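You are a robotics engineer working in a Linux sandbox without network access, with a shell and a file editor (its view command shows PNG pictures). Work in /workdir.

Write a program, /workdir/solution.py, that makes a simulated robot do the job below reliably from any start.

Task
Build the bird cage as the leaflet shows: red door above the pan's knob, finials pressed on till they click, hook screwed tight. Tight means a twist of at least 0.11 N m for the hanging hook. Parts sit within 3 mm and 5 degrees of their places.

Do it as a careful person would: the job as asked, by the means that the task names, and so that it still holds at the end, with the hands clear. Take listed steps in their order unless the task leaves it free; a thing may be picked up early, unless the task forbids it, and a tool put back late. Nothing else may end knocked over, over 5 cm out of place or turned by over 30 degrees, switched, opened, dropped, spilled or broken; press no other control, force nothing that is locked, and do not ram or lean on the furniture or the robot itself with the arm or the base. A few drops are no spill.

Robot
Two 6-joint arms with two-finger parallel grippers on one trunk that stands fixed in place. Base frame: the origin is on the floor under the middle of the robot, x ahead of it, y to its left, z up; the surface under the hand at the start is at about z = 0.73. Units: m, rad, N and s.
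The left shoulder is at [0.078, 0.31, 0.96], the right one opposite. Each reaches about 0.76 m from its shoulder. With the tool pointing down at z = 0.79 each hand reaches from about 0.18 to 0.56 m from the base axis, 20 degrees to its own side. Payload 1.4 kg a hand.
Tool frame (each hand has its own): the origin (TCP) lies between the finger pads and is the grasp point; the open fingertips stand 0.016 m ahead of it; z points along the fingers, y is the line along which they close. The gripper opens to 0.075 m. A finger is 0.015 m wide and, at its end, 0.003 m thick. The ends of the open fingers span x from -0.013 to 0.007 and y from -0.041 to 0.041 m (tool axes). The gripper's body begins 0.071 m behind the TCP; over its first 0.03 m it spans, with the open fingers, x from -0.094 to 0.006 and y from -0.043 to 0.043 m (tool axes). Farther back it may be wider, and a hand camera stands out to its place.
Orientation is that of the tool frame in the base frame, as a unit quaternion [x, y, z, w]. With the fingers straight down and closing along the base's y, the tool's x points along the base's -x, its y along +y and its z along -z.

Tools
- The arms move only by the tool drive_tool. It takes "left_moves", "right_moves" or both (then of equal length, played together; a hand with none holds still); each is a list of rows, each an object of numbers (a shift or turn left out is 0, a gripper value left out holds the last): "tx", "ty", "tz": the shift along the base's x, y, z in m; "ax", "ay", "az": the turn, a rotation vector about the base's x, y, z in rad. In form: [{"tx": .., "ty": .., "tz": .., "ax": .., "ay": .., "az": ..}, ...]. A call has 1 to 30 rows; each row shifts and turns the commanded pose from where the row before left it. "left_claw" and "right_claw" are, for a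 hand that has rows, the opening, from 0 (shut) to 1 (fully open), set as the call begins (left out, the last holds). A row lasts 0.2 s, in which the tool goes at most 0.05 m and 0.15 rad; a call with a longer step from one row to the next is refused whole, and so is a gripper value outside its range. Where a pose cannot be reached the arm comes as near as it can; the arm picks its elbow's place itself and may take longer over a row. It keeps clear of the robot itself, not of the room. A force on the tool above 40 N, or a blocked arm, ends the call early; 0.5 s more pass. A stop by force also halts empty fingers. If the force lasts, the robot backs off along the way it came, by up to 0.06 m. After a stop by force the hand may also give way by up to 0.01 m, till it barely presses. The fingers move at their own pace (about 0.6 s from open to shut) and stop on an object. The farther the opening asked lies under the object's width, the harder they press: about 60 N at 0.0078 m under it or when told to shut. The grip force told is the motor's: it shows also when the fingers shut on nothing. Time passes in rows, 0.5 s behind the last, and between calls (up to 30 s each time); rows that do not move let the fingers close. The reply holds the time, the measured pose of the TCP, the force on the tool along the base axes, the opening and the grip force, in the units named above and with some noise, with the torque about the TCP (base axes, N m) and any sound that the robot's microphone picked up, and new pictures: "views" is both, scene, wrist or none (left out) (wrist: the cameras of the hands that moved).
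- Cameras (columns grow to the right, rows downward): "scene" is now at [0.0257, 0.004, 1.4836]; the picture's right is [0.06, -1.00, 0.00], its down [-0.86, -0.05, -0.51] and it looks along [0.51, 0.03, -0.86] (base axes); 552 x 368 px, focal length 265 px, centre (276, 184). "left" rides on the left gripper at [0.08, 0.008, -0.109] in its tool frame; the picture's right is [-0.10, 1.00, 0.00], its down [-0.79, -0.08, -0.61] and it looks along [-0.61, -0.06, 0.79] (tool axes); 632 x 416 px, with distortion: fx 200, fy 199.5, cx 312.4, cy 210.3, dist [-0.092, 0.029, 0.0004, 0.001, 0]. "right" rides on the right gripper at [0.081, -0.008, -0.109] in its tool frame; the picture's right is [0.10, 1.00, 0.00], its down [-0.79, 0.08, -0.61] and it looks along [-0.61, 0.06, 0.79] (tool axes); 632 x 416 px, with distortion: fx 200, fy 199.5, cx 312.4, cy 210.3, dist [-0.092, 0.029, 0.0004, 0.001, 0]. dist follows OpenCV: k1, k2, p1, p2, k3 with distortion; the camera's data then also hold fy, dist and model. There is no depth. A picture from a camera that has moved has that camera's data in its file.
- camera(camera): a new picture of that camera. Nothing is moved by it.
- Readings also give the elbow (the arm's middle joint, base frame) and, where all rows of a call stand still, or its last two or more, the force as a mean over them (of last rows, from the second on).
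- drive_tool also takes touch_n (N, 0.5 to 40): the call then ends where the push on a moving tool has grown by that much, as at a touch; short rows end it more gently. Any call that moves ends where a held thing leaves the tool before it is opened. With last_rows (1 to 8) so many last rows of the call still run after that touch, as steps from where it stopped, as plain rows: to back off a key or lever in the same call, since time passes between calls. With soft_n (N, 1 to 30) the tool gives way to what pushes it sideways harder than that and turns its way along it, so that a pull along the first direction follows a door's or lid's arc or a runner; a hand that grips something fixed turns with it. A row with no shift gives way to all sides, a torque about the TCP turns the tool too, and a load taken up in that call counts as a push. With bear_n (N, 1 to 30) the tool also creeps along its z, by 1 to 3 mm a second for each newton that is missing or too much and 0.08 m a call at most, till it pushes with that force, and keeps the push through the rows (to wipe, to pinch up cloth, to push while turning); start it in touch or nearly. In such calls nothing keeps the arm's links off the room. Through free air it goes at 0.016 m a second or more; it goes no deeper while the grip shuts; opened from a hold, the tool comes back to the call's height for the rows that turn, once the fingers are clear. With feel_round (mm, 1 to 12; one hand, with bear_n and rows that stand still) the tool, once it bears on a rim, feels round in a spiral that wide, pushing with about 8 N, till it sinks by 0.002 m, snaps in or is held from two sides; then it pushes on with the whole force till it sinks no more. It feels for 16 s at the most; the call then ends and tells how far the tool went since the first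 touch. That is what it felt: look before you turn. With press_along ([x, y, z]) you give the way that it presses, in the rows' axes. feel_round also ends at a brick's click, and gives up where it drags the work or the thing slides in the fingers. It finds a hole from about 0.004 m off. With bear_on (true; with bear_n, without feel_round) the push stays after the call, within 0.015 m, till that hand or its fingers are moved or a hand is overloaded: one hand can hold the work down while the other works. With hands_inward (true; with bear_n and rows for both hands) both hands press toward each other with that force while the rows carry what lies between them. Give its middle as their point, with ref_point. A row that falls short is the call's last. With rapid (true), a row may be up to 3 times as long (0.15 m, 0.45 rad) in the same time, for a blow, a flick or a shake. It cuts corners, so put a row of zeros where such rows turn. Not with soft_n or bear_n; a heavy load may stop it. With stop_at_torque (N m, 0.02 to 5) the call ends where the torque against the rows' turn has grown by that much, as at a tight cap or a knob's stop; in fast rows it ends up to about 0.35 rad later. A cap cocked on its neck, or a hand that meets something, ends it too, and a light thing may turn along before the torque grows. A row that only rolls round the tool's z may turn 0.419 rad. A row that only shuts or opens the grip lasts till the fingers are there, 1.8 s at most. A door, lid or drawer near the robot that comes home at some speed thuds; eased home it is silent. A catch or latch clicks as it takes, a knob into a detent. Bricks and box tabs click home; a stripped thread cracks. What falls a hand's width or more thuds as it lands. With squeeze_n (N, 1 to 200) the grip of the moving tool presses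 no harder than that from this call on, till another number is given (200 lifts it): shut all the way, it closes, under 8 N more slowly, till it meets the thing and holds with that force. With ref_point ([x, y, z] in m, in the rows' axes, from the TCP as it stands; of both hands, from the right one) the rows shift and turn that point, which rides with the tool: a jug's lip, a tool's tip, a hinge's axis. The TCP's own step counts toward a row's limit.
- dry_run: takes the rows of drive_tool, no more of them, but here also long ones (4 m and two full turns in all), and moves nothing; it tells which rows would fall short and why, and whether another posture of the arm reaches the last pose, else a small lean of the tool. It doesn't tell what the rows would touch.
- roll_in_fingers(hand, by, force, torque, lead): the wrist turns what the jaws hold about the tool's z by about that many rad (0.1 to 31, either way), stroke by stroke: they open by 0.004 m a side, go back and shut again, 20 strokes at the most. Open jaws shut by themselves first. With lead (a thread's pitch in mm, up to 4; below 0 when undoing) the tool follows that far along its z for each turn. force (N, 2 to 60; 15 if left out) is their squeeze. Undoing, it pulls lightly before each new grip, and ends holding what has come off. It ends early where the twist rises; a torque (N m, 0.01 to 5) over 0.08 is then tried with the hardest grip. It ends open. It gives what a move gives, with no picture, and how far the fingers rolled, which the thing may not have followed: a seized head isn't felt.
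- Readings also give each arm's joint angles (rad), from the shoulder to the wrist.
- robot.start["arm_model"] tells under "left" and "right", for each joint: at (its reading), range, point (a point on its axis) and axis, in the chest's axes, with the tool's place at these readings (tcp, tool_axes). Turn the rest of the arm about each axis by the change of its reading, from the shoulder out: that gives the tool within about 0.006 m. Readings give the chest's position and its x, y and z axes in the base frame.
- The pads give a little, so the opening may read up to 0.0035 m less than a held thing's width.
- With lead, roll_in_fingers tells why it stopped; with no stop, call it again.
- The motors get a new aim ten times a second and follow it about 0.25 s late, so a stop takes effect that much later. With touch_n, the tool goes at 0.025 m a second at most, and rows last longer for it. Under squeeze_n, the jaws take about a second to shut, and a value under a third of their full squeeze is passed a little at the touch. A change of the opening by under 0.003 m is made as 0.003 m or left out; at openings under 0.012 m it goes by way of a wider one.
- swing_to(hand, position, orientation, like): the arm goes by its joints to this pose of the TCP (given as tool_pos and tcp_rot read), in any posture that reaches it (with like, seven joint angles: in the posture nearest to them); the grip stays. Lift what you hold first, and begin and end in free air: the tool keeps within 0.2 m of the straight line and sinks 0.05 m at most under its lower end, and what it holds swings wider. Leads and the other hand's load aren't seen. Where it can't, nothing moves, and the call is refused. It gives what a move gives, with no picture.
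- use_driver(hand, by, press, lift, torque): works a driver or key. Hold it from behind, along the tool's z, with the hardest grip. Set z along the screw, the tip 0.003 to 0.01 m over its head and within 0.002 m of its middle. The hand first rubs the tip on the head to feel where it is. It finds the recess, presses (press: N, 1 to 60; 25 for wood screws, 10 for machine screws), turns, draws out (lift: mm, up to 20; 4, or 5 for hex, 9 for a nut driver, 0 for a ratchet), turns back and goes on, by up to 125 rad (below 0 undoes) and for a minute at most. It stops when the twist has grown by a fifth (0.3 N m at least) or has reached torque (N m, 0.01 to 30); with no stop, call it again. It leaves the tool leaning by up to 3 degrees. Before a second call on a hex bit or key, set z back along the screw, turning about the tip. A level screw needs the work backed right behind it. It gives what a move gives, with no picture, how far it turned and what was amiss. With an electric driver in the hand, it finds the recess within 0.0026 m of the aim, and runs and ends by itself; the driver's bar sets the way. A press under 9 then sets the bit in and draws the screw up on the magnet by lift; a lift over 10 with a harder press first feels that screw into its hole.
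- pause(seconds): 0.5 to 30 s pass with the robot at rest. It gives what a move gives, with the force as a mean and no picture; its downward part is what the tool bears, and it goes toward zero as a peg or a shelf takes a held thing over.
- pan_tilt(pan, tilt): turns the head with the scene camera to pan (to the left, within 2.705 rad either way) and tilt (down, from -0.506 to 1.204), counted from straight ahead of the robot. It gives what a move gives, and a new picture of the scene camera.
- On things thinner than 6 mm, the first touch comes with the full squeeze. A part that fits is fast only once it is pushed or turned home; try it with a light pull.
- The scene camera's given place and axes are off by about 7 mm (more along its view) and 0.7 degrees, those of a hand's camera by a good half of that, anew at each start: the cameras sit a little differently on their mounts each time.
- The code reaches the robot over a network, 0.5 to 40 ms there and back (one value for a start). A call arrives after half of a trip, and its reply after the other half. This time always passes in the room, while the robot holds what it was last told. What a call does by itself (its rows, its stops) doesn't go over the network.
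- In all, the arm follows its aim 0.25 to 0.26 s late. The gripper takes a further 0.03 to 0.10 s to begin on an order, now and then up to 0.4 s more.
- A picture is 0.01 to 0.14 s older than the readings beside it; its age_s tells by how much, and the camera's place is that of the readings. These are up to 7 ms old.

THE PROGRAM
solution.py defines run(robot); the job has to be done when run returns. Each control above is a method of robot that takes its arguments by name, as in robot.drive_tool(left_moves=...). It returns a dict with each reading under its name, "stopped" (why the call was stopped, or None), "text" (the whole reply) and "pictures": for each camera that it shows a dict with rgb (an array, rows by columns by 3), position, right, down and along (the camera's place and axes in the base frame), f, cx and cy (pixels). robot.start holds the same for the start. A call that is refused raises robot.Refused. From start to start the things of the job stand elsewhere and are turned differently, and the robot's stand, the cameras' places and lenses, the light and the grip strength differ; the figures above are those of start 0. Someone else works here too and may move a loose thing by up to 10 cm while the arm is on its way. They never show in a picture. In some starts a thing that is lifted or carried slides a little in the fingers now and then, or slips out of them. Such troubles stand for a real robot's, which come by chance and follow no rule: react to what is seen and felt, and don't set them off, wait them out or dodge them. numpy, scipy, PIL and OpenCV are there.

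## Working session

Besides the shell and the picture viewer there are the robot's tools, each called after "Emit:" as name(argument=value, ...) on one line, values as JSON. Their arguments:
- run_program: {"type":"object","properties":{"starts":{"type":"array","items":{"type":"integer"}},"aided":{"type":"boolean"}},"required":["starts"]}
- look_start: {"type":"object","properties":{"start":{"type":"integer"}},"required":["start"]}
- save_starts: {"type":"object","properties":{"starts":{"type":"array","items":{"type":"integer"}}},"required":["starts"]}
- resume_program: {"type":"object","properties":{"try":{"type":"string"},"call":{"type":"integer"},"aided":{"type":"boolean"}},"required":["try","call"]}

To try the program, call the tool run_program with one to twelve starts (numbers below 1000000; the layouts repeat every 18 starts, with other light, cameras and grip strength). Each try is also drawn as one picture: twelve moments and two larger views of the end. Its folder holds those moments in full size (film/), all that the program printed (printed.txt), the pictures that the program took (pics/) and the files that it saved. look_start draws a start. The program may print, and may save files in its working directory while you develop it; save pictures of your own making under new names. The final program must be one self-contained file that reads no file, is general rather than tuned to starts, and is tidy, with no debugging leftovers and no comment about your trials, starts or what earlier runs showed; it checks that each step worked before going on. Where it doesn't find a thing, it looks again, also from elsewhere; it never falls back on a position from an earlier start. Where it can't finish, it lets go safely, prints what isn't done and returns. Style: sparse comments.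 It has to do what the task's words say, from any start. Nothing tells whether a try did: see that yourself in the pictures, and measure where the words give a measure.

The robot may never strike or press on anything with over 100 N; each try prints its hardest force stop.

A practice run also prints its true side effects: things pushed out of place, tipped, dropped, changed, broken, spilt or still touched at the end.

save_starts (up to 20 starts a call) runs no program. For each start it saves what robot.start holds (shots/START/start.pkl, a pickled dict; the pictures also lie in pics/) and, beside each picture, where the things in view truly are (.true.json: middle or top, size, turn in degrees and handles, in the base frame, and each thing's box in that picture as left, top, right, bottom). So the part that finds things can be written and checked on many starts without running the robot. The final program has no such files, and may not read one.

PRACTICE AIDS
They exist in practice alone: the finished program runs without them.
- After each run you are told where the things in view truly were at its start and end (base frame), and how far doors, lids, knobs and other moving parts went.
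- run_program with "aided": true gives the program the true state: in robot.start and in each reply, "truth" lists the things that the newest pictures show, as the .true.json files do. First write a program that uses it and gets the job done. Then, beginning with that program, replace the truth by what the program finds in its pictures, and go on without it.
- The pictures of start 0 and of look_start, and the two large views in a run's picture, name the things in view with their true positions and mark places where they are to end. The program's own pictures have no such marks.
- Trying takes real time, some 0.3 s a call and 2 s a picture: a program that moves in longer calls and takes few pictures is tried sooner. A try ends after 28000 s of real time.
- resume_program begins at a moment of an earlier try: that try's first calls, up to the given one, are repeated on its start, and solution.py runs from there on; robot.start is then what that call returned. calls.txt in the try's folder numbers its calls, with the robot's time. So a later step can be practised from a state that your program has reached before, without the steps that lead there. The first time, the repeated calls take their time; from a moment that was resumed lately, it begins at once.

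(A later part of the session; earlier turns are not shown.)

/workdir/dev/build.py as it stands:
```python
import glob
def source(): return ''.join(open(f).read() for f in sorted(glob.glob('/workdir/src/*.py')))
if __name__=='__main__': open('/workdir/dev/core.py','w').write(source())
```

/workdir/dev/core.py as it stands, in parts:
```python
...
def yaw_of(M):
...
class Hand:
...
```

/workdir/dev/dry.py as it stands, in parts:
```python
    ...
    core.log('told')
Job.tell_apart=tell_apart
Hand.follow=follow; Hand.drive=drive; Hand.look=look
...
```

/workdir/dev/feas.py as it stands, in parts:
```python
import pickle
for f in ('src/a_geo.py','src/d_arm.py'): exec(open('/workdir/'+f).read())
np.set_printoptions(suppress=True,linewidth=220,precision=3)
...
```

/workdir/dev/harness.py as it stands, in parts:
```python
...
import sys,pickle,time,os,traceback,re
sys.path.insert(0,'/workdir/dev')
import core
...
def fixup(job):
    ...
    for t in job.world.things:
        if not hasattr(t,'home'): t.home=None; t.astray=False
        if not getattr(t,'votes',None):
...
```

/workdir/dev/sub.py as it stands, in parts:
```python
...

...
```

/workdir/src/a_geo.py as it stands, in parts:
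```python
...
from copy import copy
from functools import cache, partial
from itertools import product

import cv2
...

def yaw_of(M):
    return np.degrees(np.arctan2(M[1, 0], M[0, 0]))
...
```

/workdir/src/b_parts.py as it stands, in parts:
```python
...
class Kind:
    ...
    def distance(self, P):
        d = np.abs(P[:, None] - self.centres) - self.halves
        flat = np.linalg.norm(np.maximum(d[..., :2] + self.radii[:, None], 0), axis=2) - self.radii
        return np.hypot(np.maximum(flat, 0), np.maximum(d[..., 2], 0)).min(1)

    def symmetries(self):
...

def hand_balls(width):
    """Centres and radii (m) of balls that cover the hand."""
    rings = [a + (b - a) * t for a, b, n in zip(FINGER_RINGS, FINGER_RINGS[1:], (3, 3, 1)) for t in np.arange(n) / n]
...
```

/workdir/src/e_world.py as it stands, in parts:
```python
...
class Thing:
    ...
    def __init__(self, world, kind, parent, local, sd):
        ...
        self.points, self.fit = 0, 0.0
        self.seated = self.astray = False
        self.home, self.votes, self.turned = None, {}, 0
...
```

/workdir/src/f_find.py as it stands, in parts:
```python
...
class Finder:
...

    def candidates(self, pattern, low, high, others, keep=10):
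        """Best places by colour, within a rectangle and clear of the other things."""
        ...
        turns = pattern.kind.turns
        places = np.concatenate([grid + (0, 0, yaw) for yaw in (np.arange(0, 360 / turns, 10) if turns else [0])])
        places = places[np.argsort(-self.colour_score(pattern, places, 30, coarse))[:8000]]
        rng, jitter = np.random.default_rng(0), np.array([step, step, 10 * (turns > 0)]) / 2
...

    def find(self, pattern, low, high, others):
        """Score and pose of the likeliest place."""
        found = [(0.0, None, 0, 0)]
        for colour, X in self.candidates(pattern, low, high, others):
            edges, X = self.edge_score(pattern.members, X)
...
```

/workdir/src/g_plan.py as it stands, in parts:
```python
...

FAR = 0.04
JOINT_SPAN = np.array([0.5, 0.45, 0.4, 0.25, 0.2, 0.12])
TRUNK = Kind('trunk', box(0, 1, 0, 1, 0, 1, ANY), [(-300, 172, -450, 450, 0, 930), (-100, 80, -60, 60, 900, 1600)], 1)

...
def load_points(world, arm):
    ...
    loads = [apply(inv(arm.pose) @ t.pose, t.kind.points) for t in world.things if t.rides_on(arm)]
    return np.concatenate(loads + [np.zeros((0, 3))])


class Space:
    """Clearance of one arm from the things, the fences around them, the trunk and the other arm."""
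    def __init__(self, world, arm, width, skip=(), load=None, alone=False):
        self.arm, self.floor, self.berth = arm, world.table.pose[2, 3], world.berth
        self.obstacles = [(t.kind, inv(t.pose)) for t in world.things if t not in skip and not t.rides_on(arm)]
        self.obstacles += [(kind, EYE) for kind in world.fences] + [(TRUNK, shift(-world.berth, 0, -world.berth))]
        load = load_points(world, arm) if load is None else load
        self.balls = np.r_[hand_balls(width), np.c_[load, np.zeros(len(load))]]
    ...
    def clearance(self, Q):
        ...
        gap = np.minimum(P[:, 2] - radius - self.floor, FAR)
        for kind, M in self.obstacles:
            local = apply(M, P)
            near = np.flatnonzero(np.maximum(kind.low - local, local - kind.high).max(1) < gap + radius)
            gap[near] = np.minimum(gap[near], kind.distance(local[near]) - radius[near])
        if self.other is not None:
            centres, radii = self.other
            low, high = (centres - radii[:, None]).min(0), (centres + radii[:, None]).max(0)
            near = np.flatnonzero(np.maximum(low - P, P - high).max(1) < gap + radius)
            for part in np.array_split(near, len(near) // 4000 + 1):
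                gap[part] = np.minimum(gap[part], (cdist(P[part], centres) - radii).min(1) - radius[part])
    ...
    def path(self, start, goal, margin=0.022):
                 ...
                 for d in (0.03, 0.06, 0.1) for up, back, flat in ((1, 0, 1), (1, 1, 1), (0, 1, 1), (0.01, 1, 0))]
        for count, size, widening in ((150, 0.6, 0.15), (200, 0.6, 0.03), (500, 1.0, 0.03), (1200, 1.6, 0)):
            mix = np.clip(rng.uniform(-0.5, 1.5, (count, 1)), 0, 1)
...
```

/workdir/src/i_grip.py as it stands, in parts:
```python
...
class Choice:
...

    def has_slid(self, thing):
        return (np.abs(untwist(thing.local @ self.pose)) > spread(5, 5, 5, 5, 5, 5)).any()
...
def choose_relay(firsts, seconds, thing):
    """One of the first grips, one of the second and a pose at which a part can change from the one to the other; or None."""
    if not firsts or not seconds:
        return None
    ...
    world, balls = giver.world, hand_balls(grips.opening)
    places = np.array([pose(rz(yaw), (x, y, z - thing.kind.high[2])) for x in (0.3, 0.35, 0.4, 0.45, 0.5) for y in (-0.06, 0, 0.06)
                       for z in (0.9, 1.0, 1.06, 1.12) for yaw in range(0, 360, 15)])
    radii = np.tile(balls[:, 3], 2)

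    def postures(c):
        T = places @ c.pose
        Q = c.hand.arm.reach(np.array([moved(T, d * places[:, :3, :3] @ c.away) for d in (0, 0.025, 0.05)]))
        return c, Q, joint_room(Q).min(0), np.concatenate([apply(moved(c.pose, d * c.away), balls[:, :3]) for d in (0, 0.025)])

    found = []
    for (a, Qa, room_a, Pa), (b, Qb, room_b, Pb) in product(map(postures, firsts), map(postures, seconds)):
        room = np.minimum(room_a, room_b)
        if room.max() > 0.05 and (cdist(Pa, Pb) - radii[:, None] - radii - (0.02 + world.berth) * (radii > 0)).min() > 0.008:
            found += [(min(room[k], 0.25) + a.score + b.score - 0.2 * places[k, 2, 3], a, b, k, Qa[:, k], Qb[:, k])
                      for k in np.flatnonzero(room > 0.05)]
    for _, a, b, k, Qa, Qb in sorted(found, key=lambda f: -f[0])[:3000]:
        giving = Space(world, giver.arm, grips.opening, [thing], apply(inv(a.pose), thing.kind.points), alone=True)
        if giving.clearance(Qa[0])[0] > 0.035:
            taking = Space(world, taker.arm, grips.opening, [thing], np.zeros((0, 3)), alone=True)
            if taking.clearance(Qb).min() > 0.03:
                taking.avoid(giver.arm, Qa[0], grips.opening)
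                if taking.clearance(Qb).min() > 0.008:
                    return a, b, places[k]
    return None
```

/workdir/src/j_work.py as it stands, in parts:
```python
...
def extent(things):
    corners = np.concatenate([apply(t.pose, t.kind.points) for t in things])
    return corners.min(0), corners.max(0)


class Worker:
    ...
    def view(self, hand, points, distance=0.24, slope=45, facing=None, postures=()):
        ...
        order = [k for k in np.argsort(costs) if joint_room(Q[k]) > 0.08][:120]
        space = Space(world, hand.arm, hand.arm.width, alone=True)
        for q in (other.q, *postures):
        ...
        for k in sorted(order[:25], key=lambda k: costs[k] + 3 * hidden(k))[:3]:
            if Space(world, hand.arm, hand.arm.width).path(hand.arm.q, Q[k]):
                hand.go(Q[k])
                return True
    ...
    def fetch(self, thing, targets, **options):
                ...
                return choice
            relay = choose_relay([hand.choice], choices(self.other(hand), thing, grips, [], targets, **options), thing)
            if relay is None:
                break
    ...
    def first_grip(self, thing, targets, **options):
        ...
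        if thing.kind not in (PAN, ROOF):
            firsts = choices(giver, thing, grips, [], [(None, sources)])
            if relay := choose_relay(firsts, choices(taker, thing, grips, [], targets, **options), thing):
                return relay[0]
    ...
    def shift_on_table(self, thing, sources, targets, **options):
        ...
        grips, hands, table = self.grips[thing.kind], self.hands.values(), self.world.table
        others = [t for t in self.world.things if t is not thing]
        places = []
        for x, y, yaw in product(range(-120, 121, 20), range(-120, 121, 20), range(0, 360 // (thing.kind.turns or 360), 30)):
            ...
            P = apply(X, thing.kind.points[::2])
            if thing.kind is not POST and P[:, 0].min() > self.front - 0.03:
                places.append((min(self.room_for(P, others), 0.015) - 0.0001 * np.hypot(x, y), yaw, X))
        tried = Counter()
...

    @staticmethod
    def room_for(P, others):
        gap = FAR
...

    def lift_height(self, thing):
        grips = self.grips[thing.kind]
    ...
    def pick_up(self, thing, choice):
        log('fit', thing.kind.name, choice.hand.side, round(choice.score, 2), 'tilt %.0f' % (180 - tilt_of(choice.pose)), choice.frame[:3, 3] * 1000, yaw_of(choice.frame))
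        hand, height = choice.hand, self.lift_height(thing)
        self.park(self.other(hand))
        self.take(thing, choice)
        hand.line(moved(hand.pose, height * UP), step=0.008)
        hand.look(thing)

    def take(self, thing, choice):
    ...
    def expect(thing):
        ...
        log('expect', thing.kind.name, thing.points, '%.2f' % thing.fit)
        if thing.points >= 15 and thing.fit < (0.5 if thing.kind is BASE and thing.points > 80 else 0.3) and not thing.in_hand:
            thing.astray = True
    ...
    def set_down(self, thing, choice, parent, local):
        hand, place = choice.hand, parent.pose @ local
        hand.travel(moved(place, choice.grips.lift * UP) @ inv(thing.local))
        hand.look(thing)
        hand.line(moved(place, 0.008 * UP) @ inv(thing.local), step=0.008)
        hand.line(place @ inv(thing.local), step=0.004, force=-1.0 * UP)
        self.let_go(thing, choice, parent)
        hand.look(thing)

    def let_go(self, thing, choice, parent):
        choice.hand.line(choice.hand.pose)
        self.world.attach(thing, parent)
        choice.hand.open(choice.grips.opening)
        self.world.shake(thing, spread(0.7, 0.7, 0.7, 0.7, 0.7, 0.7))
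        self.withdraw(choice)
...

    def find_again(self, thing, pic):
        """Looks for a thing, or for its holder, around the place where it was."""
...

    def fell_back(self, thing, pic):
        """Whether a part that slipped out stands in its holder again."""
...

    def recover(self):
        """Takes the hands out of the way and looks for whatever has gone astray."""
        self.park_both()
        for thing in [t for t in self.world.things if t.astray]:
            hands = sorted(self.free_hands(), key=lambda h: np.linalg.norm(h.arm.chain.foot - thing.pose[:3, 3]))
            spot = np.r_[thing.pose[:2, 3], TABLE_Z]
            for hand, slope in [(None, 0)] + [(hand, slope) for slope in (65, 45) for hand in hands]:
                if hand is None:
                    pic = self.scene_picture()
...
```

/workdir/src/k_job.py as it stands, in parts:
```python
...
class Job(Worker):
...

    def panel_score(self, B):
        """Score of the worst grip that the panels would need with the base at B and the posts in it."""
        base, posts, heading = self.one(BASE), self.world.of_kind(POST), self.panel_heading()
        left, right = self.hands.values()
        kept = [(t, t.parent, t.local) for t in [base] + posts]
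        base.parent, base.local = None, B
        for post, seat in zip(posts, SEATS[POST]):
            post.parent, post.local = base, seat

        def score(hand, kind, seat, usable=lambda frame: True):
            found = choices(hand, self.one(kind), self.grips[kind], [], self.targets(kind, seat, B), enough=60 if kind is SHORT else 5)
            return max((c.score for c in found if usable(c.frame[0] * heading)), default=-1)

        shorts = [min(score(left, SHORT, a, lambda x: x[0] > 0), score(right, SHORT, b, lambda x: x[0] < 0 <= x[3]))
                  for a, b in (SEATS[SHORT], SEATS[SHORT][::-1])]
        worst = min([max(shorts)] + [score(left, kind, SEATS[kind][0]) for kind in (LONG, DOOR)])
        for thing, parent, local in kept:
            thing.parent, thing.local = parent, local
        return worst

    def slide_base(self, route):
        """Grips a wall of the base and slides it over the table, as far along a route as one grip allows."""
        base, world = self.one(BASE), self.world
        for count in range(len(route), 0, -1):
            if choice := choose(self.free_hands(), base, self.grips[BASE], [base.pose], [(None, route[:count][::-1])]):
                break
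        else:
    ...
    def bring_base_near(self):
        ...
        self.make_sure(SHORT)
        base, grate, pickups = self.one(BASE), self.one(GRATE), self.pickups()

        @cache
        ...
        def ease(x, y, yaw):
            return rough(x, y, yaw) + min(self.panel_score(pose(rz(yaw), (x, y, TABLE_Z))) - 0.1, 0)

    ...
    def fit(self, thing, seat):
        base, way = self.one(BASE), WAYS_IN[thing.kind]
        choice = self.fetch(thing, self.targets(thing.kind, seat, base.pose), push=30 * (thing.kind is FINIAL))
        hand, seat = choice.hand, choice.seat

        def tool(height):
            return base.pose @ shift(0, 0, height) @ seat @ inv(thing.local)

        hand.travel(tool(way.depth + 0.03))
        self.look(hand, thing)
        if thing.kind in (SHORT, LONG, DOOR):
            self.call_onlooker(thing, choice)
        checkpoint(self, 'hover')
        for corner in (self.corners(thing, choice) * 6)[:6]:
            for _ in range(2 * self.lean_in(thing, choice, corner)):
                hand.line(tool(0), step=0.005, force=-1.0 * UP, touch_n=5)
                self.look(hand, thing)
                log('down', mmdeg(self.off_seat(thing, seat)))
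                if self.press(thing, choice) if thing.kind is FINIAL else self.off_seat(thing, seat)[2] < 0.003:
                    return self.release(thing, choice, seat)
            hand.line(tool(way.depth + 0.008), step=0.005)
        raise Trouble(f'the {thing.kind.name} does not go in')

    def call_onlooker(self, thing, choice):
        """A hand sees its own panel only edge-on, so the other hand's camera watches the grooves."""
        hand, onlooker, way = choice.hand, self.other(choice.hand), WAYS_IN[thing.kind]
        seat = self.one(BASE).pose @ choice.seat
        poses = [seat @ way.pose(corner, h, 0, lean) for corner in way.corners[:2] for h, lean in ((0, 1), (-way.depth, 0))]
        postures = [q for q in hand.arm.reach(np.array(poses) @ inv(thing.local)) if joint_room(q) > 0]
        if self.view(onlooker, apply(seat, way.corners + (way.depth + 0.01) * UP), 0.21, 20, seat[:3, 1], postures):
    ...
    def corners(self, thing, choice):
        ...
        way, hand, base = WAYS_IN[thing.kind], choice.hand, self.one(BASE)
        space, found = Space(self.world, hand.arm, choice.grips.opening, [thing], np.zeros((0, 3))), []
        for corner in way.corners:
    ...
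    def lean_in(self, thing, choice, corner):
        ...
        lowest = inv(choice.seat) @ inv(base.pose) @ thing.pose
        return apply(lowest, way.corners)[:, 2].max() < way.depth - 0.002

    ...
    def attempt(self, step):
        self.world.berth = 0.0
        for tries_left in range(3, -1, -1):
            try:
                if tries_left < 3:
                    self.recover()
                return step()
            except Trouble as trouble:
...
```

```bash
cd /workdir && cat > /tmp/e.py <<'E'
import sys; sys.path.insert(0,'/workdir/dev')
from sub import *
sub('a_geo.py',"from functools import cache, partial\nfrom itertools import product\n","from functools import cache, cached_property, partial\nfrom itertools import islice, product\n")
sub('i_grip.py',"""    def has_slid(self, thing):""","""    @cached_property
    def balls(self):
        \"\"\"Centres and radii of balls that cover the hand as it comes to the part.\"\"\"
        balls = hand_balls(self.grips.opening)
        return np.concatenate([apply(moved(self.pose, d * self.away), balls[:, :3]) for d in (0, 0.025)]), np.tile(balls[:, 3], 2)

    def leaves_room(self, other):
        (P, r), (Q, s) = self.balls, other.balls
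        return (cdist(P, Q) - r[:, None] - s - (0.02 + self.hand.world.berth) * (s > 0)).min() > 0.008

    def has_slid(self, thing):""")
cut('i_grip.py',"    if not firsts or not seconds:",None,'''    places = np.array([pose(rz(yaw), (x, y, z - thing.kind.high[2])) for x in (0.3, 0.35, 0.4, 0.45, 0.5) for y in (-0.06, 0, 0.06)
                       for z in (0.9, 1.0, 1.06, 1.12) for yaw in range(0, 360, 15)])
    world, found = thing.world, []

    @cache
    def postures(c):
        Q = c.hand.arm.reach(np.array([moved(places @ c.pose, d * places[:, :3, :3] @ c.away) for d in (0, 0.025, 0.05)]))
        return Q, joint_room(Q).min(0)

    free = np.array([min(room_for(apply(X, thing.kind.points[::3]), world.things, thing), FAR) > 0.035 for X in places])
    pairs = sorted(product(firsts, seconds), key=lambda pair: -pair[0].score - pair[1].score)
    for a, b in islice((pair for pair in pairs if pair[0].leaves_room(pair[1])), 150):
        room = np.minimum(postures(a)[1], postures(b)[1]) * free
        score = np.minimum(room, 0.25) + a.score + b.score - 0.2 * places[:, 2, 3]
        found += [(score[k], a, b, k) for k in np.argsort(-score)[:60] if room[k] > 0.05]
    for _, a, b, k in sorted(found, key=lambda f: -f[0])[:3000]:
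        Qa, Qb, opening = postures(a)[0][:, k], postures(b)[0][:, k], a.grips.opening
        if Space(world, a.hand.arm, opening, [thing], NO_POINTS, alone=True).clearance(Qa[0])[0] > 0.035:
            taking = Space(world, b.hand.arm, opening, [thing], NO_POINTS, alone=True)
            if taking.clearance(Qb).min() > 0.03:
                taking.avoid(a.hand.arm, Qa[0], opening)
                if taking.clearance(Qb).min() > 0.008:
                    return a, b, places[k]
    return None
''')
sub('g_plan.py',"FAR = 0.04\n","FAR = 0.04\nNO_POINTS = np.zeros((0, 3))\n","loads + [np.zeros((0, 3))]","loads + [NO_POINTS]",
"class Space:",'''def room_for(P, things, itself):
    """Least distance of some points from all things but one."""
    gap = FAR
    for other in things:
        if other is not itself:
            local = apply(inv(other.pose), P)
            local = local[np.maximum(other.kind.low - local, local - other.kind.high).max(1) < gap]
            gap = min(gap, other.kind.distance(local).min(initial=FAR))
    return gap


class Space:''')
sub('i_grip.py',"min(room_for(apply(X, thing.kind.points[::3]), world.things, thing), FAR) > 0.035","room_for(apply(X, thing.kind.points[::3]), world.things, thing) > 0.035")
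cut('j_work.py',"    @staticmethod\n    def room_for","    def lift_height","")
sub('j_work.py',"""        others = [t for t in self.world.things if t is not thing]
        places = []""","""        places = []""","""            if thing.kind is not POST and P[:, 0].min() > self.front - 0.03:
                places.append((min(self.room_for(P, others), 0.015)""","""            if thing.kind not in (POST, SHORT, LONG, DOOR) and P[:, 0].min() > self.front - 0.03:
                places.append((min(room_for(P, self.world.things, thing), 0.015)""",
"""            relay = choose_relay([hand.choice], choices(self.other(hand), thing, grips, [], targets, **options), thing)
""","""            held = Choice(hand, hand.choice.as_held(thing), 0, None, 0)
            relay = choose_relay([held], choices(self.other(hand), thing, grips, [], targets, enough=99, **options), thing)
""",
"""            firsts = choices(giver, thing, grips, [], [(None, sources)])
            if relay := choose_relay(firsts, choices(taker, thing, grips, [], targets, **options), thing):""",
"""            firsts = choices(giver, thing, grips, [], [(None, sources)], enough=99)
            if relay := choose_relay(firsts, choices(taker, thing, grips, [], targets, enough=99, **options), thing):""",
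"""        hand, height = choice.hand, self.lift_height(thing)
        self.park(self.other(hand))
        self.take(thing, choice)
        hand.line(moved(hand.pose, height * UP), step=0.008)
        hand.look(thing)
""","""        hand, rise = choice.hand, self.lift_height(thing)
        clear = extent([thing])[0][2] + rise
        self.park(self.other(hand))
        self.take(thing, choice)
        hand.line(moved(hand.pose, rise * UP), step=0.008)
        hand.look(thing)
        if choice.has_slid(thing):
            if thing.kind.distance(apply(inv(thing.local), [(0, 0, 0.009)]))[0] > 0.001:
                self.put_back(hand)
                raise Trouble(f'the {thing.kind.name} has slid to the fingertips')
            hand.line(moved(hand.pose, max(clear - extent([thing])[0][2], 0) * UP), step=0.008)
            hand.look(thing)
""",
"""        if thing.points >= 15 and thing.fit < (0.5 if thing.kind is BASE and thing.points > 80 else 0.3) and not thing.in_hand:""",
"""        least = 0.3 if thing.sought or thing.points < 40 else 0.55 if thing.kind in (BASE, PAN, ROOF) else 0.38
        if thing.points >= 15 and thing.fit < least and not thing.in_hand:""",
"""        hand.travel(moved(place, choice.grips.lift * UP) @ inv(thing.local))
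        hand.look(thing)
        hand.line(moved(place, 0.008 * UP) @ inv(thing.local), step=0.008)
        hand.line(place @ inv(thing.local), step=0.004, force=-1.0 * UP)
        self.let_go(thing, choice, parent)
        hand.look(thing)
""","""        hand.travel(moved(place, choice.grips.lift * UP) @ inv(thing.local))
        for x, y in ((0, 0), (0, 0), (1, 2), (-1, -2), (2, -1), (-2, 1)):
            hand.look(thing)
            place = parent.pose @ local @ at(x, y, 0)
            hand.line(*(moved(place, share * choice.grips.lift * UP) @ inv(thing.local) for share in (0.8, 0.15)), step=0.005, touch_n=5)
            hand.line(place @ inv(thing.local), step=0.004, force=-1.0 * UP)
            if (thing.pose - place)[2, 3] < 0.007:
                self.let_go(thing, choice, parent)
                return hand.look(thing)
            hand.line(moved(place, 0.8 * choice.grips.lift * UP) @ inv(thing.local), step=0.008)
        raise Trouble(f'the {thing.kind.name} cannot be set down')
""",
"space = Space(world, hand.arm, hand.arm.width, alone=True)","space = Space(world, hand.arm, OPEN_WIDTH, alone=True)",
"""            if Space(world, hand.arm, hand.arm.width).path(hand.arm.q, Q[k]):
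                hand.go(Q[k])""","""            if Space(world, hand.arm, OPEN_WIDTH).path(hand.arm.q, Q[k]):
                hand.go(Q[k], width=OPEN_WIDTH)""",
)
sub('e_world.py',"self.seated = self.astray = False","self.seated = self.astray = self.sought = False")
sub('k_job.py',"[thing], np.zeros((0, 3))), []","[thing], NO_POINTS), []")
cut('k_job.py',"    def panel_score(self, B):","    def slide_base",'''    def panel_score(self, B):
        """Score of the worst grip that the panels would need with the base at B and the posts in it."""
        base, posts = self.one(BASE), self.world.of_kind(POST)
        left, right = self.hands.values()
        kept = [(t, t.parent, t.local) for t in [base] + posts]
        base.parent, base.local = None, B
        for post, seat in zip(posts, SEATS[POST]):
            post.parent, post.local = base, seat

        def score(hand, kind, seat):
            panel, grips, targets = self.one(kind), self.grips[kind], self.targets(kind, seat, B)
            sources = [panel.pose, moved(panel.pose, grips.lift * UP)]
            if hand is left:
                return max((c.score for c in choices(left, panel, grips, sources, targets, enough=8)), default=-1)
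            firsts = choices(left, panel, grips, [], [(None, sources)], enough=99)[::-1]
            seconds = choices(right, panel, grips, [], targets, enough=40)
            return next((b.score for b in seconds if any(a.leaves_room(b) for a in firsts if a.score > 0.08)), -1)

        scores = [score(left, SHORT, seat) for seat in SEATS[SHORT]]
        scores = [s if s > 0.1 else max(s, score(right, SHORT, seat)) for s, seat in zip(scores, SEATS[SHORT])]
        worst = min(scores + [score(left, kind, SEATS[kind][0]) for kind in (LONG, DOOR)])
        for thing, parent, local in kept:
            thing.parent, thing.local = parent, local
        return worst

''')
cut('k_job.py',"        base, way = self.one(BASE), WAYS_IN[thing.kind]\n        choice = self.fetch","    def call_onlooker",'''        base, way = self.one(BASE), WAYS_IN[thing.kind]
        targets = self.targets(thing.kind, seat, base.pose)

        def tool(height):
            return base.pose @ shift(0, 0, height) @ seat @ inv(thing.local)

        for _ in range(3):
            self.onlooker = None
            choice = self.fetch(thing, targets, push=30 * (thing.kind is FINIAL))
            hand, seat = choice.hand, choice.seat
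            hand.travel(tool(way.depth + 0.03))
            self.look(hand, thing)
            if thing.kind in (SHORT, LONG, DOOR):
                self.call_onlooker(thing, choice)
            if not choice.has_slid(thing):
                break
        checkpoint(self, 'hover')
        for corner in (self.corners(thing, choice) * 6)[:6]:
            for near in (0.003, min(0.6 * way.depth, 0.012)) * self.lean_in(thing, choice, corner):
                hand.line(tool(0), step=0.005, force=-1.0 * UP, touch_n=5)
                self.look(hand, thing)
                log('down', mmdeg(self.off_seat(thing, seat)))
                if self.press(thing, choice) if thing.kind is FINIAL else self.off_seat(thing, seat)[2] < near:
                    return self.release(thing, choice, seat)
            hand.line(tool(way.depth + 0.008), step=0.005)
        raise Trouble(f'the {thing.kind.name} does not go in')

''')
sub('k_job.py',"return apply(lowest, way.corners)[:, 2].max() < way.depth - 0.002","return bool(apply(lowest, way.corners)[:, 2].max() < way.depth - 0.002)")
sub('/workdir/dev/harness.py',"        if not hasattr(t,'home')","        if not hasattr(t,'sought'): t.sought=False\n        if not hasattr(t,'home')")
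E
python3 /tmp/e.py; cat dev/ad.sh; cat dev/fake.py | head -40
```

```text
(python3 dev/alldry.py "$1[0::2]" $2 > /tmp/a.txt 2>&1 &  sleep 3; python3 dev/alldry.py "$1[1::2]" $2 > /tmp/b.txt 2>&1; wait); cat /tmp/a.txt /tmp/b.txt | cut -c1-220 | sort -n
"""Worlds for all layouts from the saved truth, for dry runs."""
import sys; sys.path.insert(0,'/workdir/dev')
from dry import *
import json
NAMES={'cage base':BASE,'sliding pan':PAN,'floor grate':GRATE,'cage roof':ROOF,'feed cup':CUP,'grooved post':POST,'door panel':DOOR,'plain long panel':LONG,'short panel':SHORT,'perch':PERCH}
class Fake:
    class Refused(Exception): pass
def make(s):
    r=Fake(); r.start=pickle.load(open(f'/workdir/shots/{s}/start.pkl','rb')); T={}
    for f in glob.glob(f'/workdir/shots/{s}/pics/*.true.json'):
        for t in json.load(open(f))['things']: T[t['name'],tuple(t['centre'])]=t
    job=Job(r); S['job']=job; w=job.world; P={}
    for t in T.values():
        k=NAMES.get(t['name'])
        if k: P.setdefault(k,[]).append(pose(rz(t['yaw']),(*t['centre'][:2],0)))
    def add(k,M):
        th=w.add(k,w.table,M,spread(8, 8, 0.2, 0.1, 0.1, 4))
        for m,X,sd in CONTENTS.get(k,()): w.add(m,th,X,sd)
    for k in (BASE,PAN,GRATE,ROOF,CUP):
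        for M in P.get(k,()): add(k,M@shift(0,.0122*(k is PAN),0))
    def mean(Ms): return np.mean([M[:3,3] for M in Ms],0)
    def axis(Ms): p=np.array([M[:2,3] for M in Ms]); d=p[p[:,1].argmax()]-p[p[:,1].argmin()]; return np.degrees(np.arctan2(d[1],d[0]))
    add(BLOCK,pose(rz(axis(P[POST])),mean(P[POST])))
    add(REST,pose(P[PERCH][0][:3,:3]@rz(90),mean(P[PERCH])))
    add(RACK,P[LONG][0]@at(0,-26.1,0))
    for c in ('right','scene'):
        if job.missing():
            see=World.see; World.see=lambda *a:None; ta=Job.tell_apart; Job.tell_apart=lambda *a:None
            job.discover(Picture(c,r.start['pictures'][c])); World.see=see; Job.tell_apart=ta
    note=[k.name for k in job.missing()]
    if STRIP in job.missing(): add(STRIP,pose(rz(10),job.one(ROOF).local[:3,3]+(-0.02,-0.2,0)))
    while CUP in job.missing(): add(CUP,pose(None,job.one(GRATE).local[:3,3]+(0.05*len(w.of_kind(CUP)),-0.2,0)))
    job.set_fences(); job.k=1; job.patterns={}; job.rig.reply=None
    for h in job.hands.values(): h.arm.q=PARKED[h.side].copy(); h.goal=h.arm.q.copy()
    os.makedirs('/workdir/runs/fake/ck',exist_ok=True); open(f'/workdir/runs/fake/ck/{s}.pkl','wb').write(Dump.dumps((job,0,'fake'))); return job,note
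def plan(job,title):
    im=np.full((330,620,3),255,np.uint8)
    for t in job.world.things:
        for c,h in zip(t.kind.centres,t.kind.halves):
            q=apply(t.pose,c+h*np.array([(1,1,0),(1,-1,0),(-1,-1,0),(-1,1,0)])); cv2.polylines(im,[np.int32(np.c_[340-500*q[:,1],400-500*q[:,0]])],True,(0,0,200) if t.kind in(BASE,PAN) else (90,90,90),1)
```

```bash
cd /workdir && cat > /tmp/e.py <<'E'
import sys; sys.path.insert(0,'/workdir/dev')
from sub import *
sub('g_plan.py',"(1200, 1.6, 0))","(1200, 1.6, 0.015))")
sub('f_find.py',"def candidates(self, pattern, low, high, others, keep=10):","def candidates(self, pattern, low, high, others, yaws, keep=10):",
"""        places = np.concatenate([grid + (0, 0, yaw) for yaw in (np.arange(0, 360 / turns, 10) if turns else [0])])
""","""        if yaws is None or not turns:
            yaws = np.arange(0, 360 / turns, 10) if turns else [0]
        places = np.concatenate([grid + (0, 0, yaw) for yaw in yaws])
""",
"""    def find(self, pattern, low, high, others):""","""    def find(self, pattern, low, high, others, yaws=None):""",
"self.candidates(pattern, low, high, others):","self.candidates(pattern, low, high, others, yaws):")
cut('j_work.py',"    def find_again(self, thing, pic):","    def fell_back",'''    def notice_changes(self):
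        """Someone else works here too: checks that the loose things still stand where they did."""
        pic = self.scene_picture()
        for thing in self.world.things:
            if thing.parent is self.world.table and (thing.kind not in CONTENTS or any(t.parent is thing for t in self.world.things)):
                agree = self.world.try_out(pic, thing, np.diag(spread(2, 2, 1, 0.2, 0.2, 1)))[1]
                if len(agree) > 1 and agree.mean() < 0.45:
                    log('changed?', thing.kind.name, len(agree), round(agree.mean(), 2))
                    self.find_shifted(thing, pic)

    def find_again(self, thing, pic):
        """Looks for a thing, or for its holder, around the place where it was."""
        if thing.home and thing.home[0].kind in CONTENTS and self.fell_back(thing, pic):
            return
        holders = [thing.parent] if thing.parent in self.world.things and thing.parent.kind in CONTENTS else []
        for sought in holders + [thing]:
            if self.find_shifted(sought, pic) and thing.fit > 0.4:
                thing.astray, thing.sought = False, True
                return

    def find_shifted(self, thing, pic):
        """Looks for a thing that stands upright on the table, with all that it carries."""
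        world, upright = self.world, shift(0, 0, -thing.kind.low[2])
        members = [(thing.kind, upright)] + [(t.kind, upright @ inv(thing.pose) @ t.pose) for t in world.things if t is not thing and t.rides_on(thing)]
        place, yaws = thing.pose[:2, 3], yaw_of(thing.pose) + np.arange(-60, 61, 10)
        others = [t for t in world.things if not t.rides_on(thing)]
        score, X = Finder(world, pic).find(Pattern(members), place - 0.13, place + 0.13, others, yaws)[:2]
        log('find again', thing.kind.name, pic.camera, round(score, 2), None if X is None else (X[:3, 3] * 1000, yaw_of(X)))
        if score > 0.66:
            self.locate(thing, X @ upright, pic)
            world.see(pic)
        return score > 0.66

''')
sub('j_work.py','''        """Takes the hands out of the way and looks for whatever has gone astray."""
        self.park_both()
''','''        """Takes the hands out of the way and looks for whatever has gone astray."""
        for hand in self.hands.values():
            if hand.held and hand.held.kind not in (BASE, PAN):
                with suppress(Trouble):
                    self.draw_out(hand)
        self.park_both()
''','''    def recover(self):''','''    def draw_out(self, hand):
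        """Lifts a held part straight up until it is clear of everything."""
        thing = hand.held
        P = apply(thing.pose, thing.kind.points)
        rise = next((h for h in np.arange(0, 0.2, 0.01) if room_for(P + h * UP, self.world.things, thing) > 0.012), 0.2)
        if rise:
            hand.line(moved(hand.pose, rise * UP), step=0.006)

    def recover(self):''')
sub('k_job.py',"""        for tries_left in range(3, -1, -1):
            try:
                if tries_left < 3:
                    self.recover()
""","""        for tries_left in range(4, -1, -1):
            try:
                if tries_left < 4:
                    self.recover()
                if self.world.fences:
                    self.notice_changes()
""")
E
python3 /tmp/e.py; cat dev/alldry.py; python3 dev/fake.py > /dev/null 2>&1; timeout 570 bash dev/ad.sh "range(18)" 18
```

```text
import sys; sys.path.insert(0,'/workdir/dev')
from dry import *
for s in eval(sys.argv[1]):
    job=load('fake',s); out=[]; core.log=lambda *a:out.append(a); t=time.time()
    import io,contextlib
    try:
        with contextlib.redirect_stdout(io.StringIO()): go(job,int(sys.argv[2]) if len(sys.argv)>2 else 99)
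        res='ok'
    except Trouble as e: res=f'FAIL step {job.k}: {e}'
    B=job.one(BASE).pose
    fits=[a for a in out if a[0]=='fit']
    print(s,res,'%.0fs'%(time.time()-t),'base',(B[:2,3]*1000).round(),round(yaw_of(B)),'ease %.2f'%job.ease_of_work(B,[]),[a[2:] for a in out if a[0]=='work pose'][-1:],'slides',sum(a[0]=='slid' for a in out),'picks',len(fits),'early' if len(fits)>1 and fits[1][1]=='grate' and min(i for i,a in enumerate(out) if a is fits[1])<max([0]+[i for i,a in enumerate(out) if a[0]=='slid']) else '','told',sum(a[0]=='told' for a in out),'relays',sum(a[0]=='relay' for a in out),'low',[(a[1],float(a[3])) for a in fits if a[3]<-0.2],flush=True)
Still running in the background as job /tmp/bash_jobs.1000/a25d829d0236 (pid 8168).
```

```bash
sleep 15; cat /tmp/a.txt /tmp/b.txt | cut -c1-220 | sort -n; ps aux | grep alldry | grep -v grep | wc -l
```

```text
0 ok 90s base [420.  50.] -75 ease 0.34 [(np.float64(0.15), np.float64(0.15), np.float64(0.15))] slides 6 picks 14  told 2 relays 1 low []
1 ok 94s base [370.  50.] -75 ease 0.49 [(np.float64(0.41), np.float64(0.41), np.float64(0.41))] slides 5 picks 14 early told 2 relays 1 low []
2 ok 202s base [390.  20.] -83 ease 0.40 [(np.float64(0.3), np.float64(0.3), np.float64(0.3))] slides 20 picks 14 early told 2 relays 1 low []
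3 ok 167s base [370.  50.] -75 ease 0.49 [(np.float64(0.41), np.float64(0.41), np.float64(0.41))] slides 5 picks 14 early told 2 relays 1 low []
4 ok 179s base [370.   0.] -90 ease 0.44 [(np.float64(0.34), np.float64(0.4), np.float64(0.34))] slides 6 picks 14  told 2 relays 1 low []
5 ok 77s base [370.  50.] -75 ease 0.49 [(np.float64(0.41), np.float64(0.41), np.float64(0.41))] slides 5 picks 14  told 2 relays 1 low []
7 ok 89s base [380. -10.] -90 ease 0.41 [(np.float64(0.35), np.float64(0.35), np.float64(0.35))] slides 9 picks 14 early told 2 relays 1 low []
9 ok 86s base [370. -30.] -97 ease 0.42 [(np.float64(0.33), np.float64(0.33), np.float64(0.33))] slides 5 picks 15  told 2 relays 1 low []
0
```

```bash
cd /workdir && cat > /tmp/p.py <<'E'
import sys; sys.path.insert(0,'/workdir/dev')
from dry import *
import cProfile,pstats,io,contextlib
job=load('fake',3); core.log=lambda *a:None
pr=cProfile.Profile(); pr.enable()
with contextlib.redirect_stdout(io.StringIO()): go(job,14)
pr.disable(); s=io.StringIO(); pstats.Stats(pr,stream=s).sort_stats('cumtime').print_stats(22); print('\n'.join(l[:130].replace('/workdir/dev/','') for l in s.getvalue().split('\n')[:32]))
E
OMP_NUM_THREADS=1 python3 /tmp/p.py
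```

```text
         77098290 function calls (76881275 primitive calls) in 170.529 seconds

   Ordered by: cumulative time
   List reduced from 575 to 22 due to restriction <22>

   ncalls  tottime  percall  cumtime  percall filename:lineno(function)
        1    0.001    0.001  170.571  170.571 dry.py:32(go)
        1    0.001    0.001  140.033  140.033 core.py:2217(bring_base_near)
        6    0.109    0.018  135.551   22.592 core.py:2230(best)
      119    0.001    0.000  129.902    1.092 core.py:2226(ease)
      119    0.023    0.000  129.855    1.091 core.py:2143(panel_score)
      618    0.019    0.000  129.831    0.210 core.py:2152(score)
    30355   21.786    0.001  120.442    0.004 core.py:1191(clearance)
      805    0.500    0.001  104.411    0.130 core.py:1537(choices)
  3467730   51.846    0.000   51.846    0.000 {method 'reduce' of 'numpy.ufunc' objects}
   966607    0.386    0.000   47.696    0.000 {method 'max' of 'numpy.ndarray' objects}
    50555    8.230    0.000   29.111    0.001 core.py:1523(leaves_room)
      192    0.000    0.000   28.864    0.150 {built-in method builtins.next}
      162    0.003    0.000   28.863    0.178 core.py:2159(<genexpr>)
     2542    0.015    0.000   28.863    0.011 {built-in method builtins.any}
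        9    0.000    0.000   27.217    3.024 core.py:2574(fit_next)
        9    0.001    0.000   27.216    3.024 core.py:2331(fit)
       11    0.000    0.000   23.483    2.135 core.py:1795(fetch)
       37    0.003    0.000   23.210    0.627 core.py:1433(go)
       41    0.510    0.012   23.161    0.565 core.py:1211(path)
       25    0.001    0.000   22.833    0.913 core.py:1449(travel)
     2224    0.052    0.000   19.353    0.009 core.py:1216(free)
```

```bash
cd /workdir && cat > /tmp/e.py <<'E'
import sys; sys.path.insert(0,'/workdir/dev')
from sub import *
sub('g_plan.py',"""        self.obstacles = [(t.kind, inv(t.pose)) for t in world.things if t not in skip and not t.rides_on(arm)]
        self.obstacles += [(kind, EYE) for kind in world.fences] + [(TRUNK, shift(-world.berth, 0, -world.berth))]
""","""        obstacles = [(t.kind, t.pose) for t in world.things if t not in skip and not t.rides_on(arm)]
        obstacles += [(kind, EYE) for kind in world.fences] + [(TRUNK, shift(world.berth, 0, world.berth))]
        self.obstacles = [(kind, inv(M), bounds(apply(M, list(product(*zip(kind.low, kind.high)))))) for kind, M in obstacles]
""","""        for kind, M in self.obstacles:
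            local = apply(M, P)
            near = np.flatnonzero(np.maximum(kind.low - local, local - kind.high).max(1) < gap + radius)
            gap[near] = np.minimum(gap[near], kind.distance(local[near]) - radius[near])
        if self.other is not None:
            centres, radii = self.other
            low, high = (centres - radii[:, None]).min(0), (centres + radii[:, None]).max(0)
            near = np.flatnonzero(np.maximum(low - P, P - high).max(1) < gap + radius)
""","""        columns = P.T.copy()

        def close_to(low, high):
            return np.flatnonzero(np.maximum(low[:, None] - columns, columns - high[:, None]).max(0) < gap + radius)

        for kind, M, limits in self.obstacles:
            if len(near := close_to(*limits)):
                gap[near] = np.minimum(gap[near], kind.distance(apply(M, P[near])) - radius[near])
        if self.other is not None:
            centres, radii = self.other
            near = close_to(*bounds(np.r_[centres - radii[:, None], centres + radii[:, None]]))
""")
sub('a_geo.py',"def yaw_of(M):","""def bounds(P):
    return P.min(0), P.max(0)


def yaw_of(M):""")
sub('j_work.py',"""    corners = np.concatenate([apply(t.pose, t.kind.points) for t in things])
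    return corners.min(0), corners.max(0)
""","""    return bounds(np.concatenate([apply(t.pose, t.kind.points) for t in things]))
""")
sub('b_parts.py',"""        d = np.abs(P[:, None] - self.centres) - self.halves
        flat = np.linalg.norm(np.maximum(d[..., :2] + self.radii[:, None], 0), axis=2) - self.radii
        return np.hypot(np.maximum(flat, 0), np.maximum(d[..., 2], 0)).min(1)
""","""        x, y, z = (np.abs(P[:, k] - self.centres[:, k, None]) - self.halves[:, k, None] for k in range(3))
        r = self.radii[:, None]
        flat = np.sqrt(np.maximum(x + r, 0) ** 2 + np.maximum(y + r, 0) ** 2) - r
        return np.sqrt((np.maximum(flat, 0) ** 2 + np.maximum(z, 0) ** 2).min(0))
""","def hand_balls(width):","@cache\ndef hand_balls(width):")
sub('k_job.py',"""            firsts = choices(left, panel, grips, [], [(None, sources)], enough=99)[::-1]
            seconds = choices(right, panel, grips, [], targets, enough=40)
            return next((b.score for b in seconds if any(a.leaves_room(b) for a in firsts if a.score > 0.08)), -1)
""","""            seconds = choices(right, panel, grips, [], targets, enough=40)
            return next((b.score for b in seconds if any(a.leaves_room(b) for a in givers)), -1)
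""","def panel_score(self, B):","def panel_score(self, B, givers):",
"self.panel_score(pose(rz(yaw), (x, y, TABLE_Z)))","self.panel_score(pose(rz(yaw), (x, y, TABLE_Z)), givers)",
"""        base, grate, pickups = self.one(BASE), self.one(GRATE), self.pickups()
""","""        base, grate, panel, pickups = self.one(BASE), self.one(GRATE), self.one(SHORT), self.pickups()
        givers = choices(self.hands['left'], panel, self.grips[SHORT], [], [(None, [panel.pose, moved(panel.pose, 0.05 * UP)])], enough=99)
        givers = sorted((c for c in givers if c.score > 0.05), key=lambda c: -abs(apply(c.pose, -0.1 * UP)[0]))[:8]
""")
sub('/workdir/dev/dry.py',"Job.tell_apart=tell_apart","Job.tell_apart=tell_apart; Job.notice_changes=lambda s:None")
E
python3 /tmp/e.py; OMP_NUM_THREADS=1 python3 /tmp/p.py
```

```text
         43053711 function calls (42850627 primitive calls) in 47.152 seconds

   Ordered by: cumulative time
   List reduced from 580 to 22 due to restriction <22>

   ncalls  tottime  percall  cumtime  percall filename:lineno(function)
        1    0.002    0.002   47.155   47.155 dry.py:32(go)
        1    0.001    0.001   33.179   33.179 core.py:2225(bring_base_near)
        6    0.115    0.019   32.038    5.340 core.py:2240(best)
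    18793    1.475    0.000   24.014    0.001 core.py:1198(clearance)
      119    0.001    0.000   23.517    0.198 core.py:2236(ease)
      119    0.007    0.000   23.469    0.197 core.py:2152(panel_score)
      618    0.022    0.000   23.461    0.038 core.py:2161(score)
      664    0.168    0.000   22.179    0.033 core.py:1547(choices)
        9    0.000    0.000   12.809    1.423 core.py:2584(fit_next)
        9    0.001    0.000   12.808    1.423 core.py:2341(fit)
       11    0.001    0.000   11.519    1.047 core.py:1804(fetch)
    57189    2.360    0.000   11.274    0.000 core.py:646(frames)
    36274    0.072    0.000   10.752    0.000 core.py:778(true_joints)
    36326    0.131    0.000   10.630    0.000 core.py:775(terms)
    34823    0.214    0.000   10.549    0.000 core.py:781(bias)
    36326    0.545    0.000   10.320    0.000 core.py:698(gravity)
   548125    5.633    0.000    9.062    0.000 core.py:1208(close_to)
       37    0.003    0.000    8.320    0.225 core.py:1443(go)
       25    0.001    0.000    8.246    0.330 core.py:1459(travel)
       41    0.541    0.013    8.208    0.200 core.py:1221(path)
    16030    0.039    0.000    8.057    0.001 core.py:785(reach)
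```

```bash
cd /workdir && export OMP_NUM_THREADS=1 && timeout 575 bash dev/ad.sh "range(18)" | sed 's/np.float64//g'
```

```text
0 ok 28s base [420.  40.] -75 ease 0.34 [((0.09), (0.09), (0.09))] slides 6 picks 20  told 2 relays 1 low []
1 ok 26s base [370.  50.] -75 ease 0.49 [((0.41), (0.41), (0.41))] slides 5 picks 20 early told 2 relays 1 low []
2 FAIL step 3: the base cannot be brought within reach 36s base [390.  50.] -83 ease 0.48 [((-0.62), (-0.62), (-0.62))] slides 20 picks 2 early told 2 relays 0 low []
3 ok 41s base [370.  50.] -75 ease 0.49 [((0.41), (0.41), (0.41))] slides 5 picks 20 early told 2 relays 1 low []
4 ok 41s base [370.   0.] -90 ease 0.44 [((0.34), (0.4), (0.34))] slides 6 picks 20  told 2 relays 1 low []
5 ok 27s base [370.  50.] -75 ease 0.49 [((0.41), (0.41), (0.41))] slides 5 picks 20  told 2 relays 1 low []
6 FAIL step 3: the base cannot be brought within reach 32s base [370.  10.] -90 ease 0.45 [((-0.65), (-0.65), (-0.65))] slides 6 picks 1  told 2 relays 0 low []
7 ok 30s base [380. -20.] -90 ease 0.41 [((0.26), (0.26), (0.26))] slides 9 picks 20 early told 2 relays 1 low []
8 ok 29s base [370. -70.] -97 ease 0.45 [((-0.08), (-0.08), (-0.08))] slides 5 picks 20  told 2 relays 1 low []
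9 ok 39s base [370. -30.] -90 ease 0.42 [((0.19), (0.19), (0.19))] slides 5 picks 21  told 2 relays 1 low []
10 ok 32s base [370. -20.] -90 ease 0.43 [((0.32), (0.32), (0.32))] slides 6 picks 20 early told 2 relays 1 low []
11 ok 22s base [370.  50.] -75 ease 0.49 [((0.41), (0.41), (0.41))] slides 5 picks 20  told 2 relays 1 low []
12 FAIL step 3: the base cannot be brought within reach 23s base [370. -30.] -90 ease 0.42 [((-0.68), (-0.68), (-0.68))] slides 5 picks 1  told 2 relays 0 low []
13 FAIL step 3: the base cannot be brought within reach 8s base [370. 100.] -75 ease 0.35 [((-0.75), (-0.75), (-0.75))] slides 5 picks 2 early told 2 relays 0 low []
14 ok 26s base [370.  20.] -82 ease 0.39 [((0.33), (0.33), (0.33))] slides 5 picks 20 early told 2 relays 1 low []
15 FAIL step 3: the base cannot be brought within reach 54s base [380. -20.] -90 ease 0.41 [((-0.69), (-0.69), (-0.69))] slides 6 picks 1  told 2 relays 0 low []
16 ok 23s base [370. -30.] -98 ease 0.42 [((0.34), (0.34), (0.34))] slides 5 picks 20  told 2 relays 1 low []
17 FAIL step 3: the base cannot be brought within reach 11s base [430.  50.] -83 ease 0.33 [((-0.77), (-0.77), (-0.77))] slides 6 picks 1  told 2 relays 0 low []
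```

```bash
cd /workdir && cat > /tmp/p.py <<'E'
import sys; sys.path.insert(0,'/workdir/dev')
from dry import *
nm=lambda c:(round(c.frame[0,3]*1000),round(yaw_of(c.frame)),round(180-tilt_of(c.pose)),round(c.pose[2,3]*1000),round(float(c.score),2))
for s in (6,13,17,8,0):
    job=load('fake',s); panel=job.one(SHORT)
    g=choices(job.hands['left'], panel, job.grips[SHORT], [], [(None, [panel.pose, moved(panel.pose, 0.05 * UP)])], enough=199)
    print(s,panel.pose[:2,3].round(2),round(yaw_of(panel.pose)),len(g),[nm(c) for c in g[:3]],'\n   ',[nm(c) for c in sorted(g,key=lambda c: -abs(apply(c.pose, -0.1 * UP)[0]))[:12]])
E
python3 /tmp/p.py
```

```text
6 [0.6 0.3] 15 57 [(-18, 0, 35, 126, 0.25), (0, 0, 35, 126, 0.25), (18, 0, 35, 126, 0.25)] 
    [(-18, 0, 65, 121, -0.17), (-35, 0, 35, 134, 0.09), (-50, 0, 25, 134, 0.14), (-50, 0, 25, 126, 0.22), (-35, 0, 35, 126, 0.17), (0, 0, 65, 129, 0.04), (-18, 0, 45, 133, 0.08), (-18, 0, 45, 125, 0.21), (0, 0, 55, 131, 0.07), (0, 0, 65, 121, 0.15), (-35, 0, 25, 134, 0.14), (0, 0, 55, 123, 0.19)]
13 [0.5 0.4] -22 45 [(18, 0, 35, 126, 0.25), (35, 0, 35, 126, 0.25), (50, 0, 35, 126, 0.25)] 
    [(-50, 0, 15, 126, -0.07), (-50, 0, 15, 134, 0.08), (-35, 0, 15, 126, 0.15), (-35, 0, 15, 134, 0.11), (-18, 0, 25, 134, 0.0), (-18, 0, 25, 126, 0.03), (0, 0, 35, 134, -0.01), (0, 0, 35, 126, 0.08), (35, 0, 65, 129, -0.02), (18, 0, 45, 133, -0.0), (18, 0, 45, 125, 0.14), (35, 0, 55, 131, 0.01)]
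17 [0.5 0.4] -34 81 [(-50, 0, 35, 126, 0.25), (-35, 0, 35, 126, 0.25), (-18, 0, 35, 126, 0.25)] 
    [(-50, 0, 65, 129, 0.08), (-50, 0, 55, 131, 0.11), (-50, 0, 65, 121, 0.16), (-50, 0, 55, 123, 0.19), (-35, 0, 65, 129, 0.08), (-50, 0, 45, 133, 0.14), (-50, 0, 45, 125, 0.22), (-35, 0, 55, 131, 0.11), (-35, 0, 65, 121, 0.16), (-35, 0, 55, 123, 0.19), (-50, 0, 35, 134, 0.17), (-18, 0, 65, 129, 0.08)]
8 [0.5 0.2] 12 81 [(-50, 0, 35, 126, 0.25), (-35, 0, 35, 126, 0.25), (-18, 0, 35, 126, 0.25)] 
    [(-50, 0, 65, 129, 0.08), (-50, 0, 55, 131, 0.11), (-50, 0, 65, 121, 0.16), (-50, 0, 55, 123, 0.19), (-35, 0, 65, 129, 0.08), (-50, 0, 45, 133, 0.14), (-50, 0, 45, 125, 0.22), (-35, 0, 55, 131, 0.11), (-35, 0, 65, 121, 0.16), (-35, 0, 55, 123, 0.19), (-50, 0, 35, 134, 0.17), (-18, 0, 65, 129, 0.08)]
0 [0.6 0.4] 16 47 [(-35, 0, 35, 126, 0.25), (-18, 0, 35, 126, 0.25), (0, 0, 35, 126, 0.23)] 
    [(-50, 0, 35, 134, 0.01), (-18, 0, 65, 129, -0.08), (-35, 0, 45, 133, -0.25), (-50, 0, 35, 126, 0.1), (-35, 0, 45, 125, -0.0), (-18, 0, 55, 131, -0.05), (-18, 0, 65, 121, 0.16), (-18, 0, 55, 123, 0.15), (-35, 0, 35, 134, 0.17), (-50, 0, 25, 134, 0.13), (-50, 0, 25, 126, 0.22), (-35, 0, 35, 126, 0.25)]
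```

```bash
cd /workdir && cat > /tmp/e.py <<'E'
import sys; sys.path.insert(0,'/workdir/dev')
from sub import *
sub('k_job.py',"""            seconds = choices(right, panel, grips, [], targets, enough=40)
            return next((b.score for b in seconds if any(a.leaves_room(b) for a in givers)), -1)
""","""            firsts = [c for c in choices(left, panel, grips, [], [(None, sources)], enough=99) if c.score > 0.05]
            firsts = sorted(firsts, key=lambda c: -abs(apply(c.pose, -0.06 * UP)[0]))[:8]
            seconds = choices(right, panel, grips, [], targets, enough=40)
            return next((b.score for b in seconds if any(a.leaves_room(b) for a in firsts)), -1)
""","def panel_score(self, B, givers):","def panel_score(self, B):",
"self.panel_score(pose(rz(yaw), (x, y, TABLE_Z)), givers)","self.panel_score(pose(rz(yaw), (x, y, TABLE_Z)))",
"""        base, grate, panel, pickups = self.one(BASE), self.one(GRATE), self.one(SHORT), self.pickups()
        givers = choices(self.hands['left'], panel, self.grips[SHORT], [], [(None, [panel.pose, moved(panel.pose, 0.05 * UP)])], enough=99)
        givers = sorted((c for c in givers if c.score > 0.05), key=lambda c: -abs(apply(c.pose, -0.1 * UP)[0]))[:8]
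""","""        base, grate, pickups = self.one(BASE), self.one(GRATE), self.pickups()
""")
E
python3 /tmp/e.py; export OMP_NUM_THREADS=1;  timeout 575 bash dev/ad.sh "[0,2,6,8,12,13,15,17]" 18 | sed 's/np.float64//g'
```

```text
0 ok 26s base [420.  50.] -75 ease 0.34 [((0.15), (0.15), (0.15))] slides 6 picks 14  told 2 relays 1 low []
2 ok 49s base [390.  20.] -83 ease 0.40 [((0.3), (0.3), (0.3))] slides 20 picks 14 early told 2 relays 1 low []
6 ok 32s base [380.  20.] -83 ease 0.40 [((0.32), (0.32), (0.32))] slides 6 picks 14  told 2 relays 1 low []
8 ok 26s base [370. -70.] -97 ease 0.45 [((-0.08), (-0.08), (-0.08))] slides 5 picks 14  told 2 relays 1 low []
12 ok 20s base [370. -20.] -97 ease 0.39 [((0.25), (0.25), (0.25))] slides 5 picks 14  told 2 relays 1 low []
13 FAIL step 3: the base cannot be brought within reach 12s base [370. 100.] -75 ease 0.35 [((-0.75), (-0.75), (-0.75))] slides 5 picks 2 early told 2 relays 0 low []
15 ok 22s base [380. -20.] -90 ease 0.41 [((0.29), (0.29), (0.29))] slides 6 picks 14  told 2 relays 1 low []
17 FAIL step 3: the base cannot be brought within reach 16s base [430.  50.] -83 ease 0.33 [((-0.77), (-0.77), (-0.77))] slides 6 picks 1  told 2 relays 0 low []
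```

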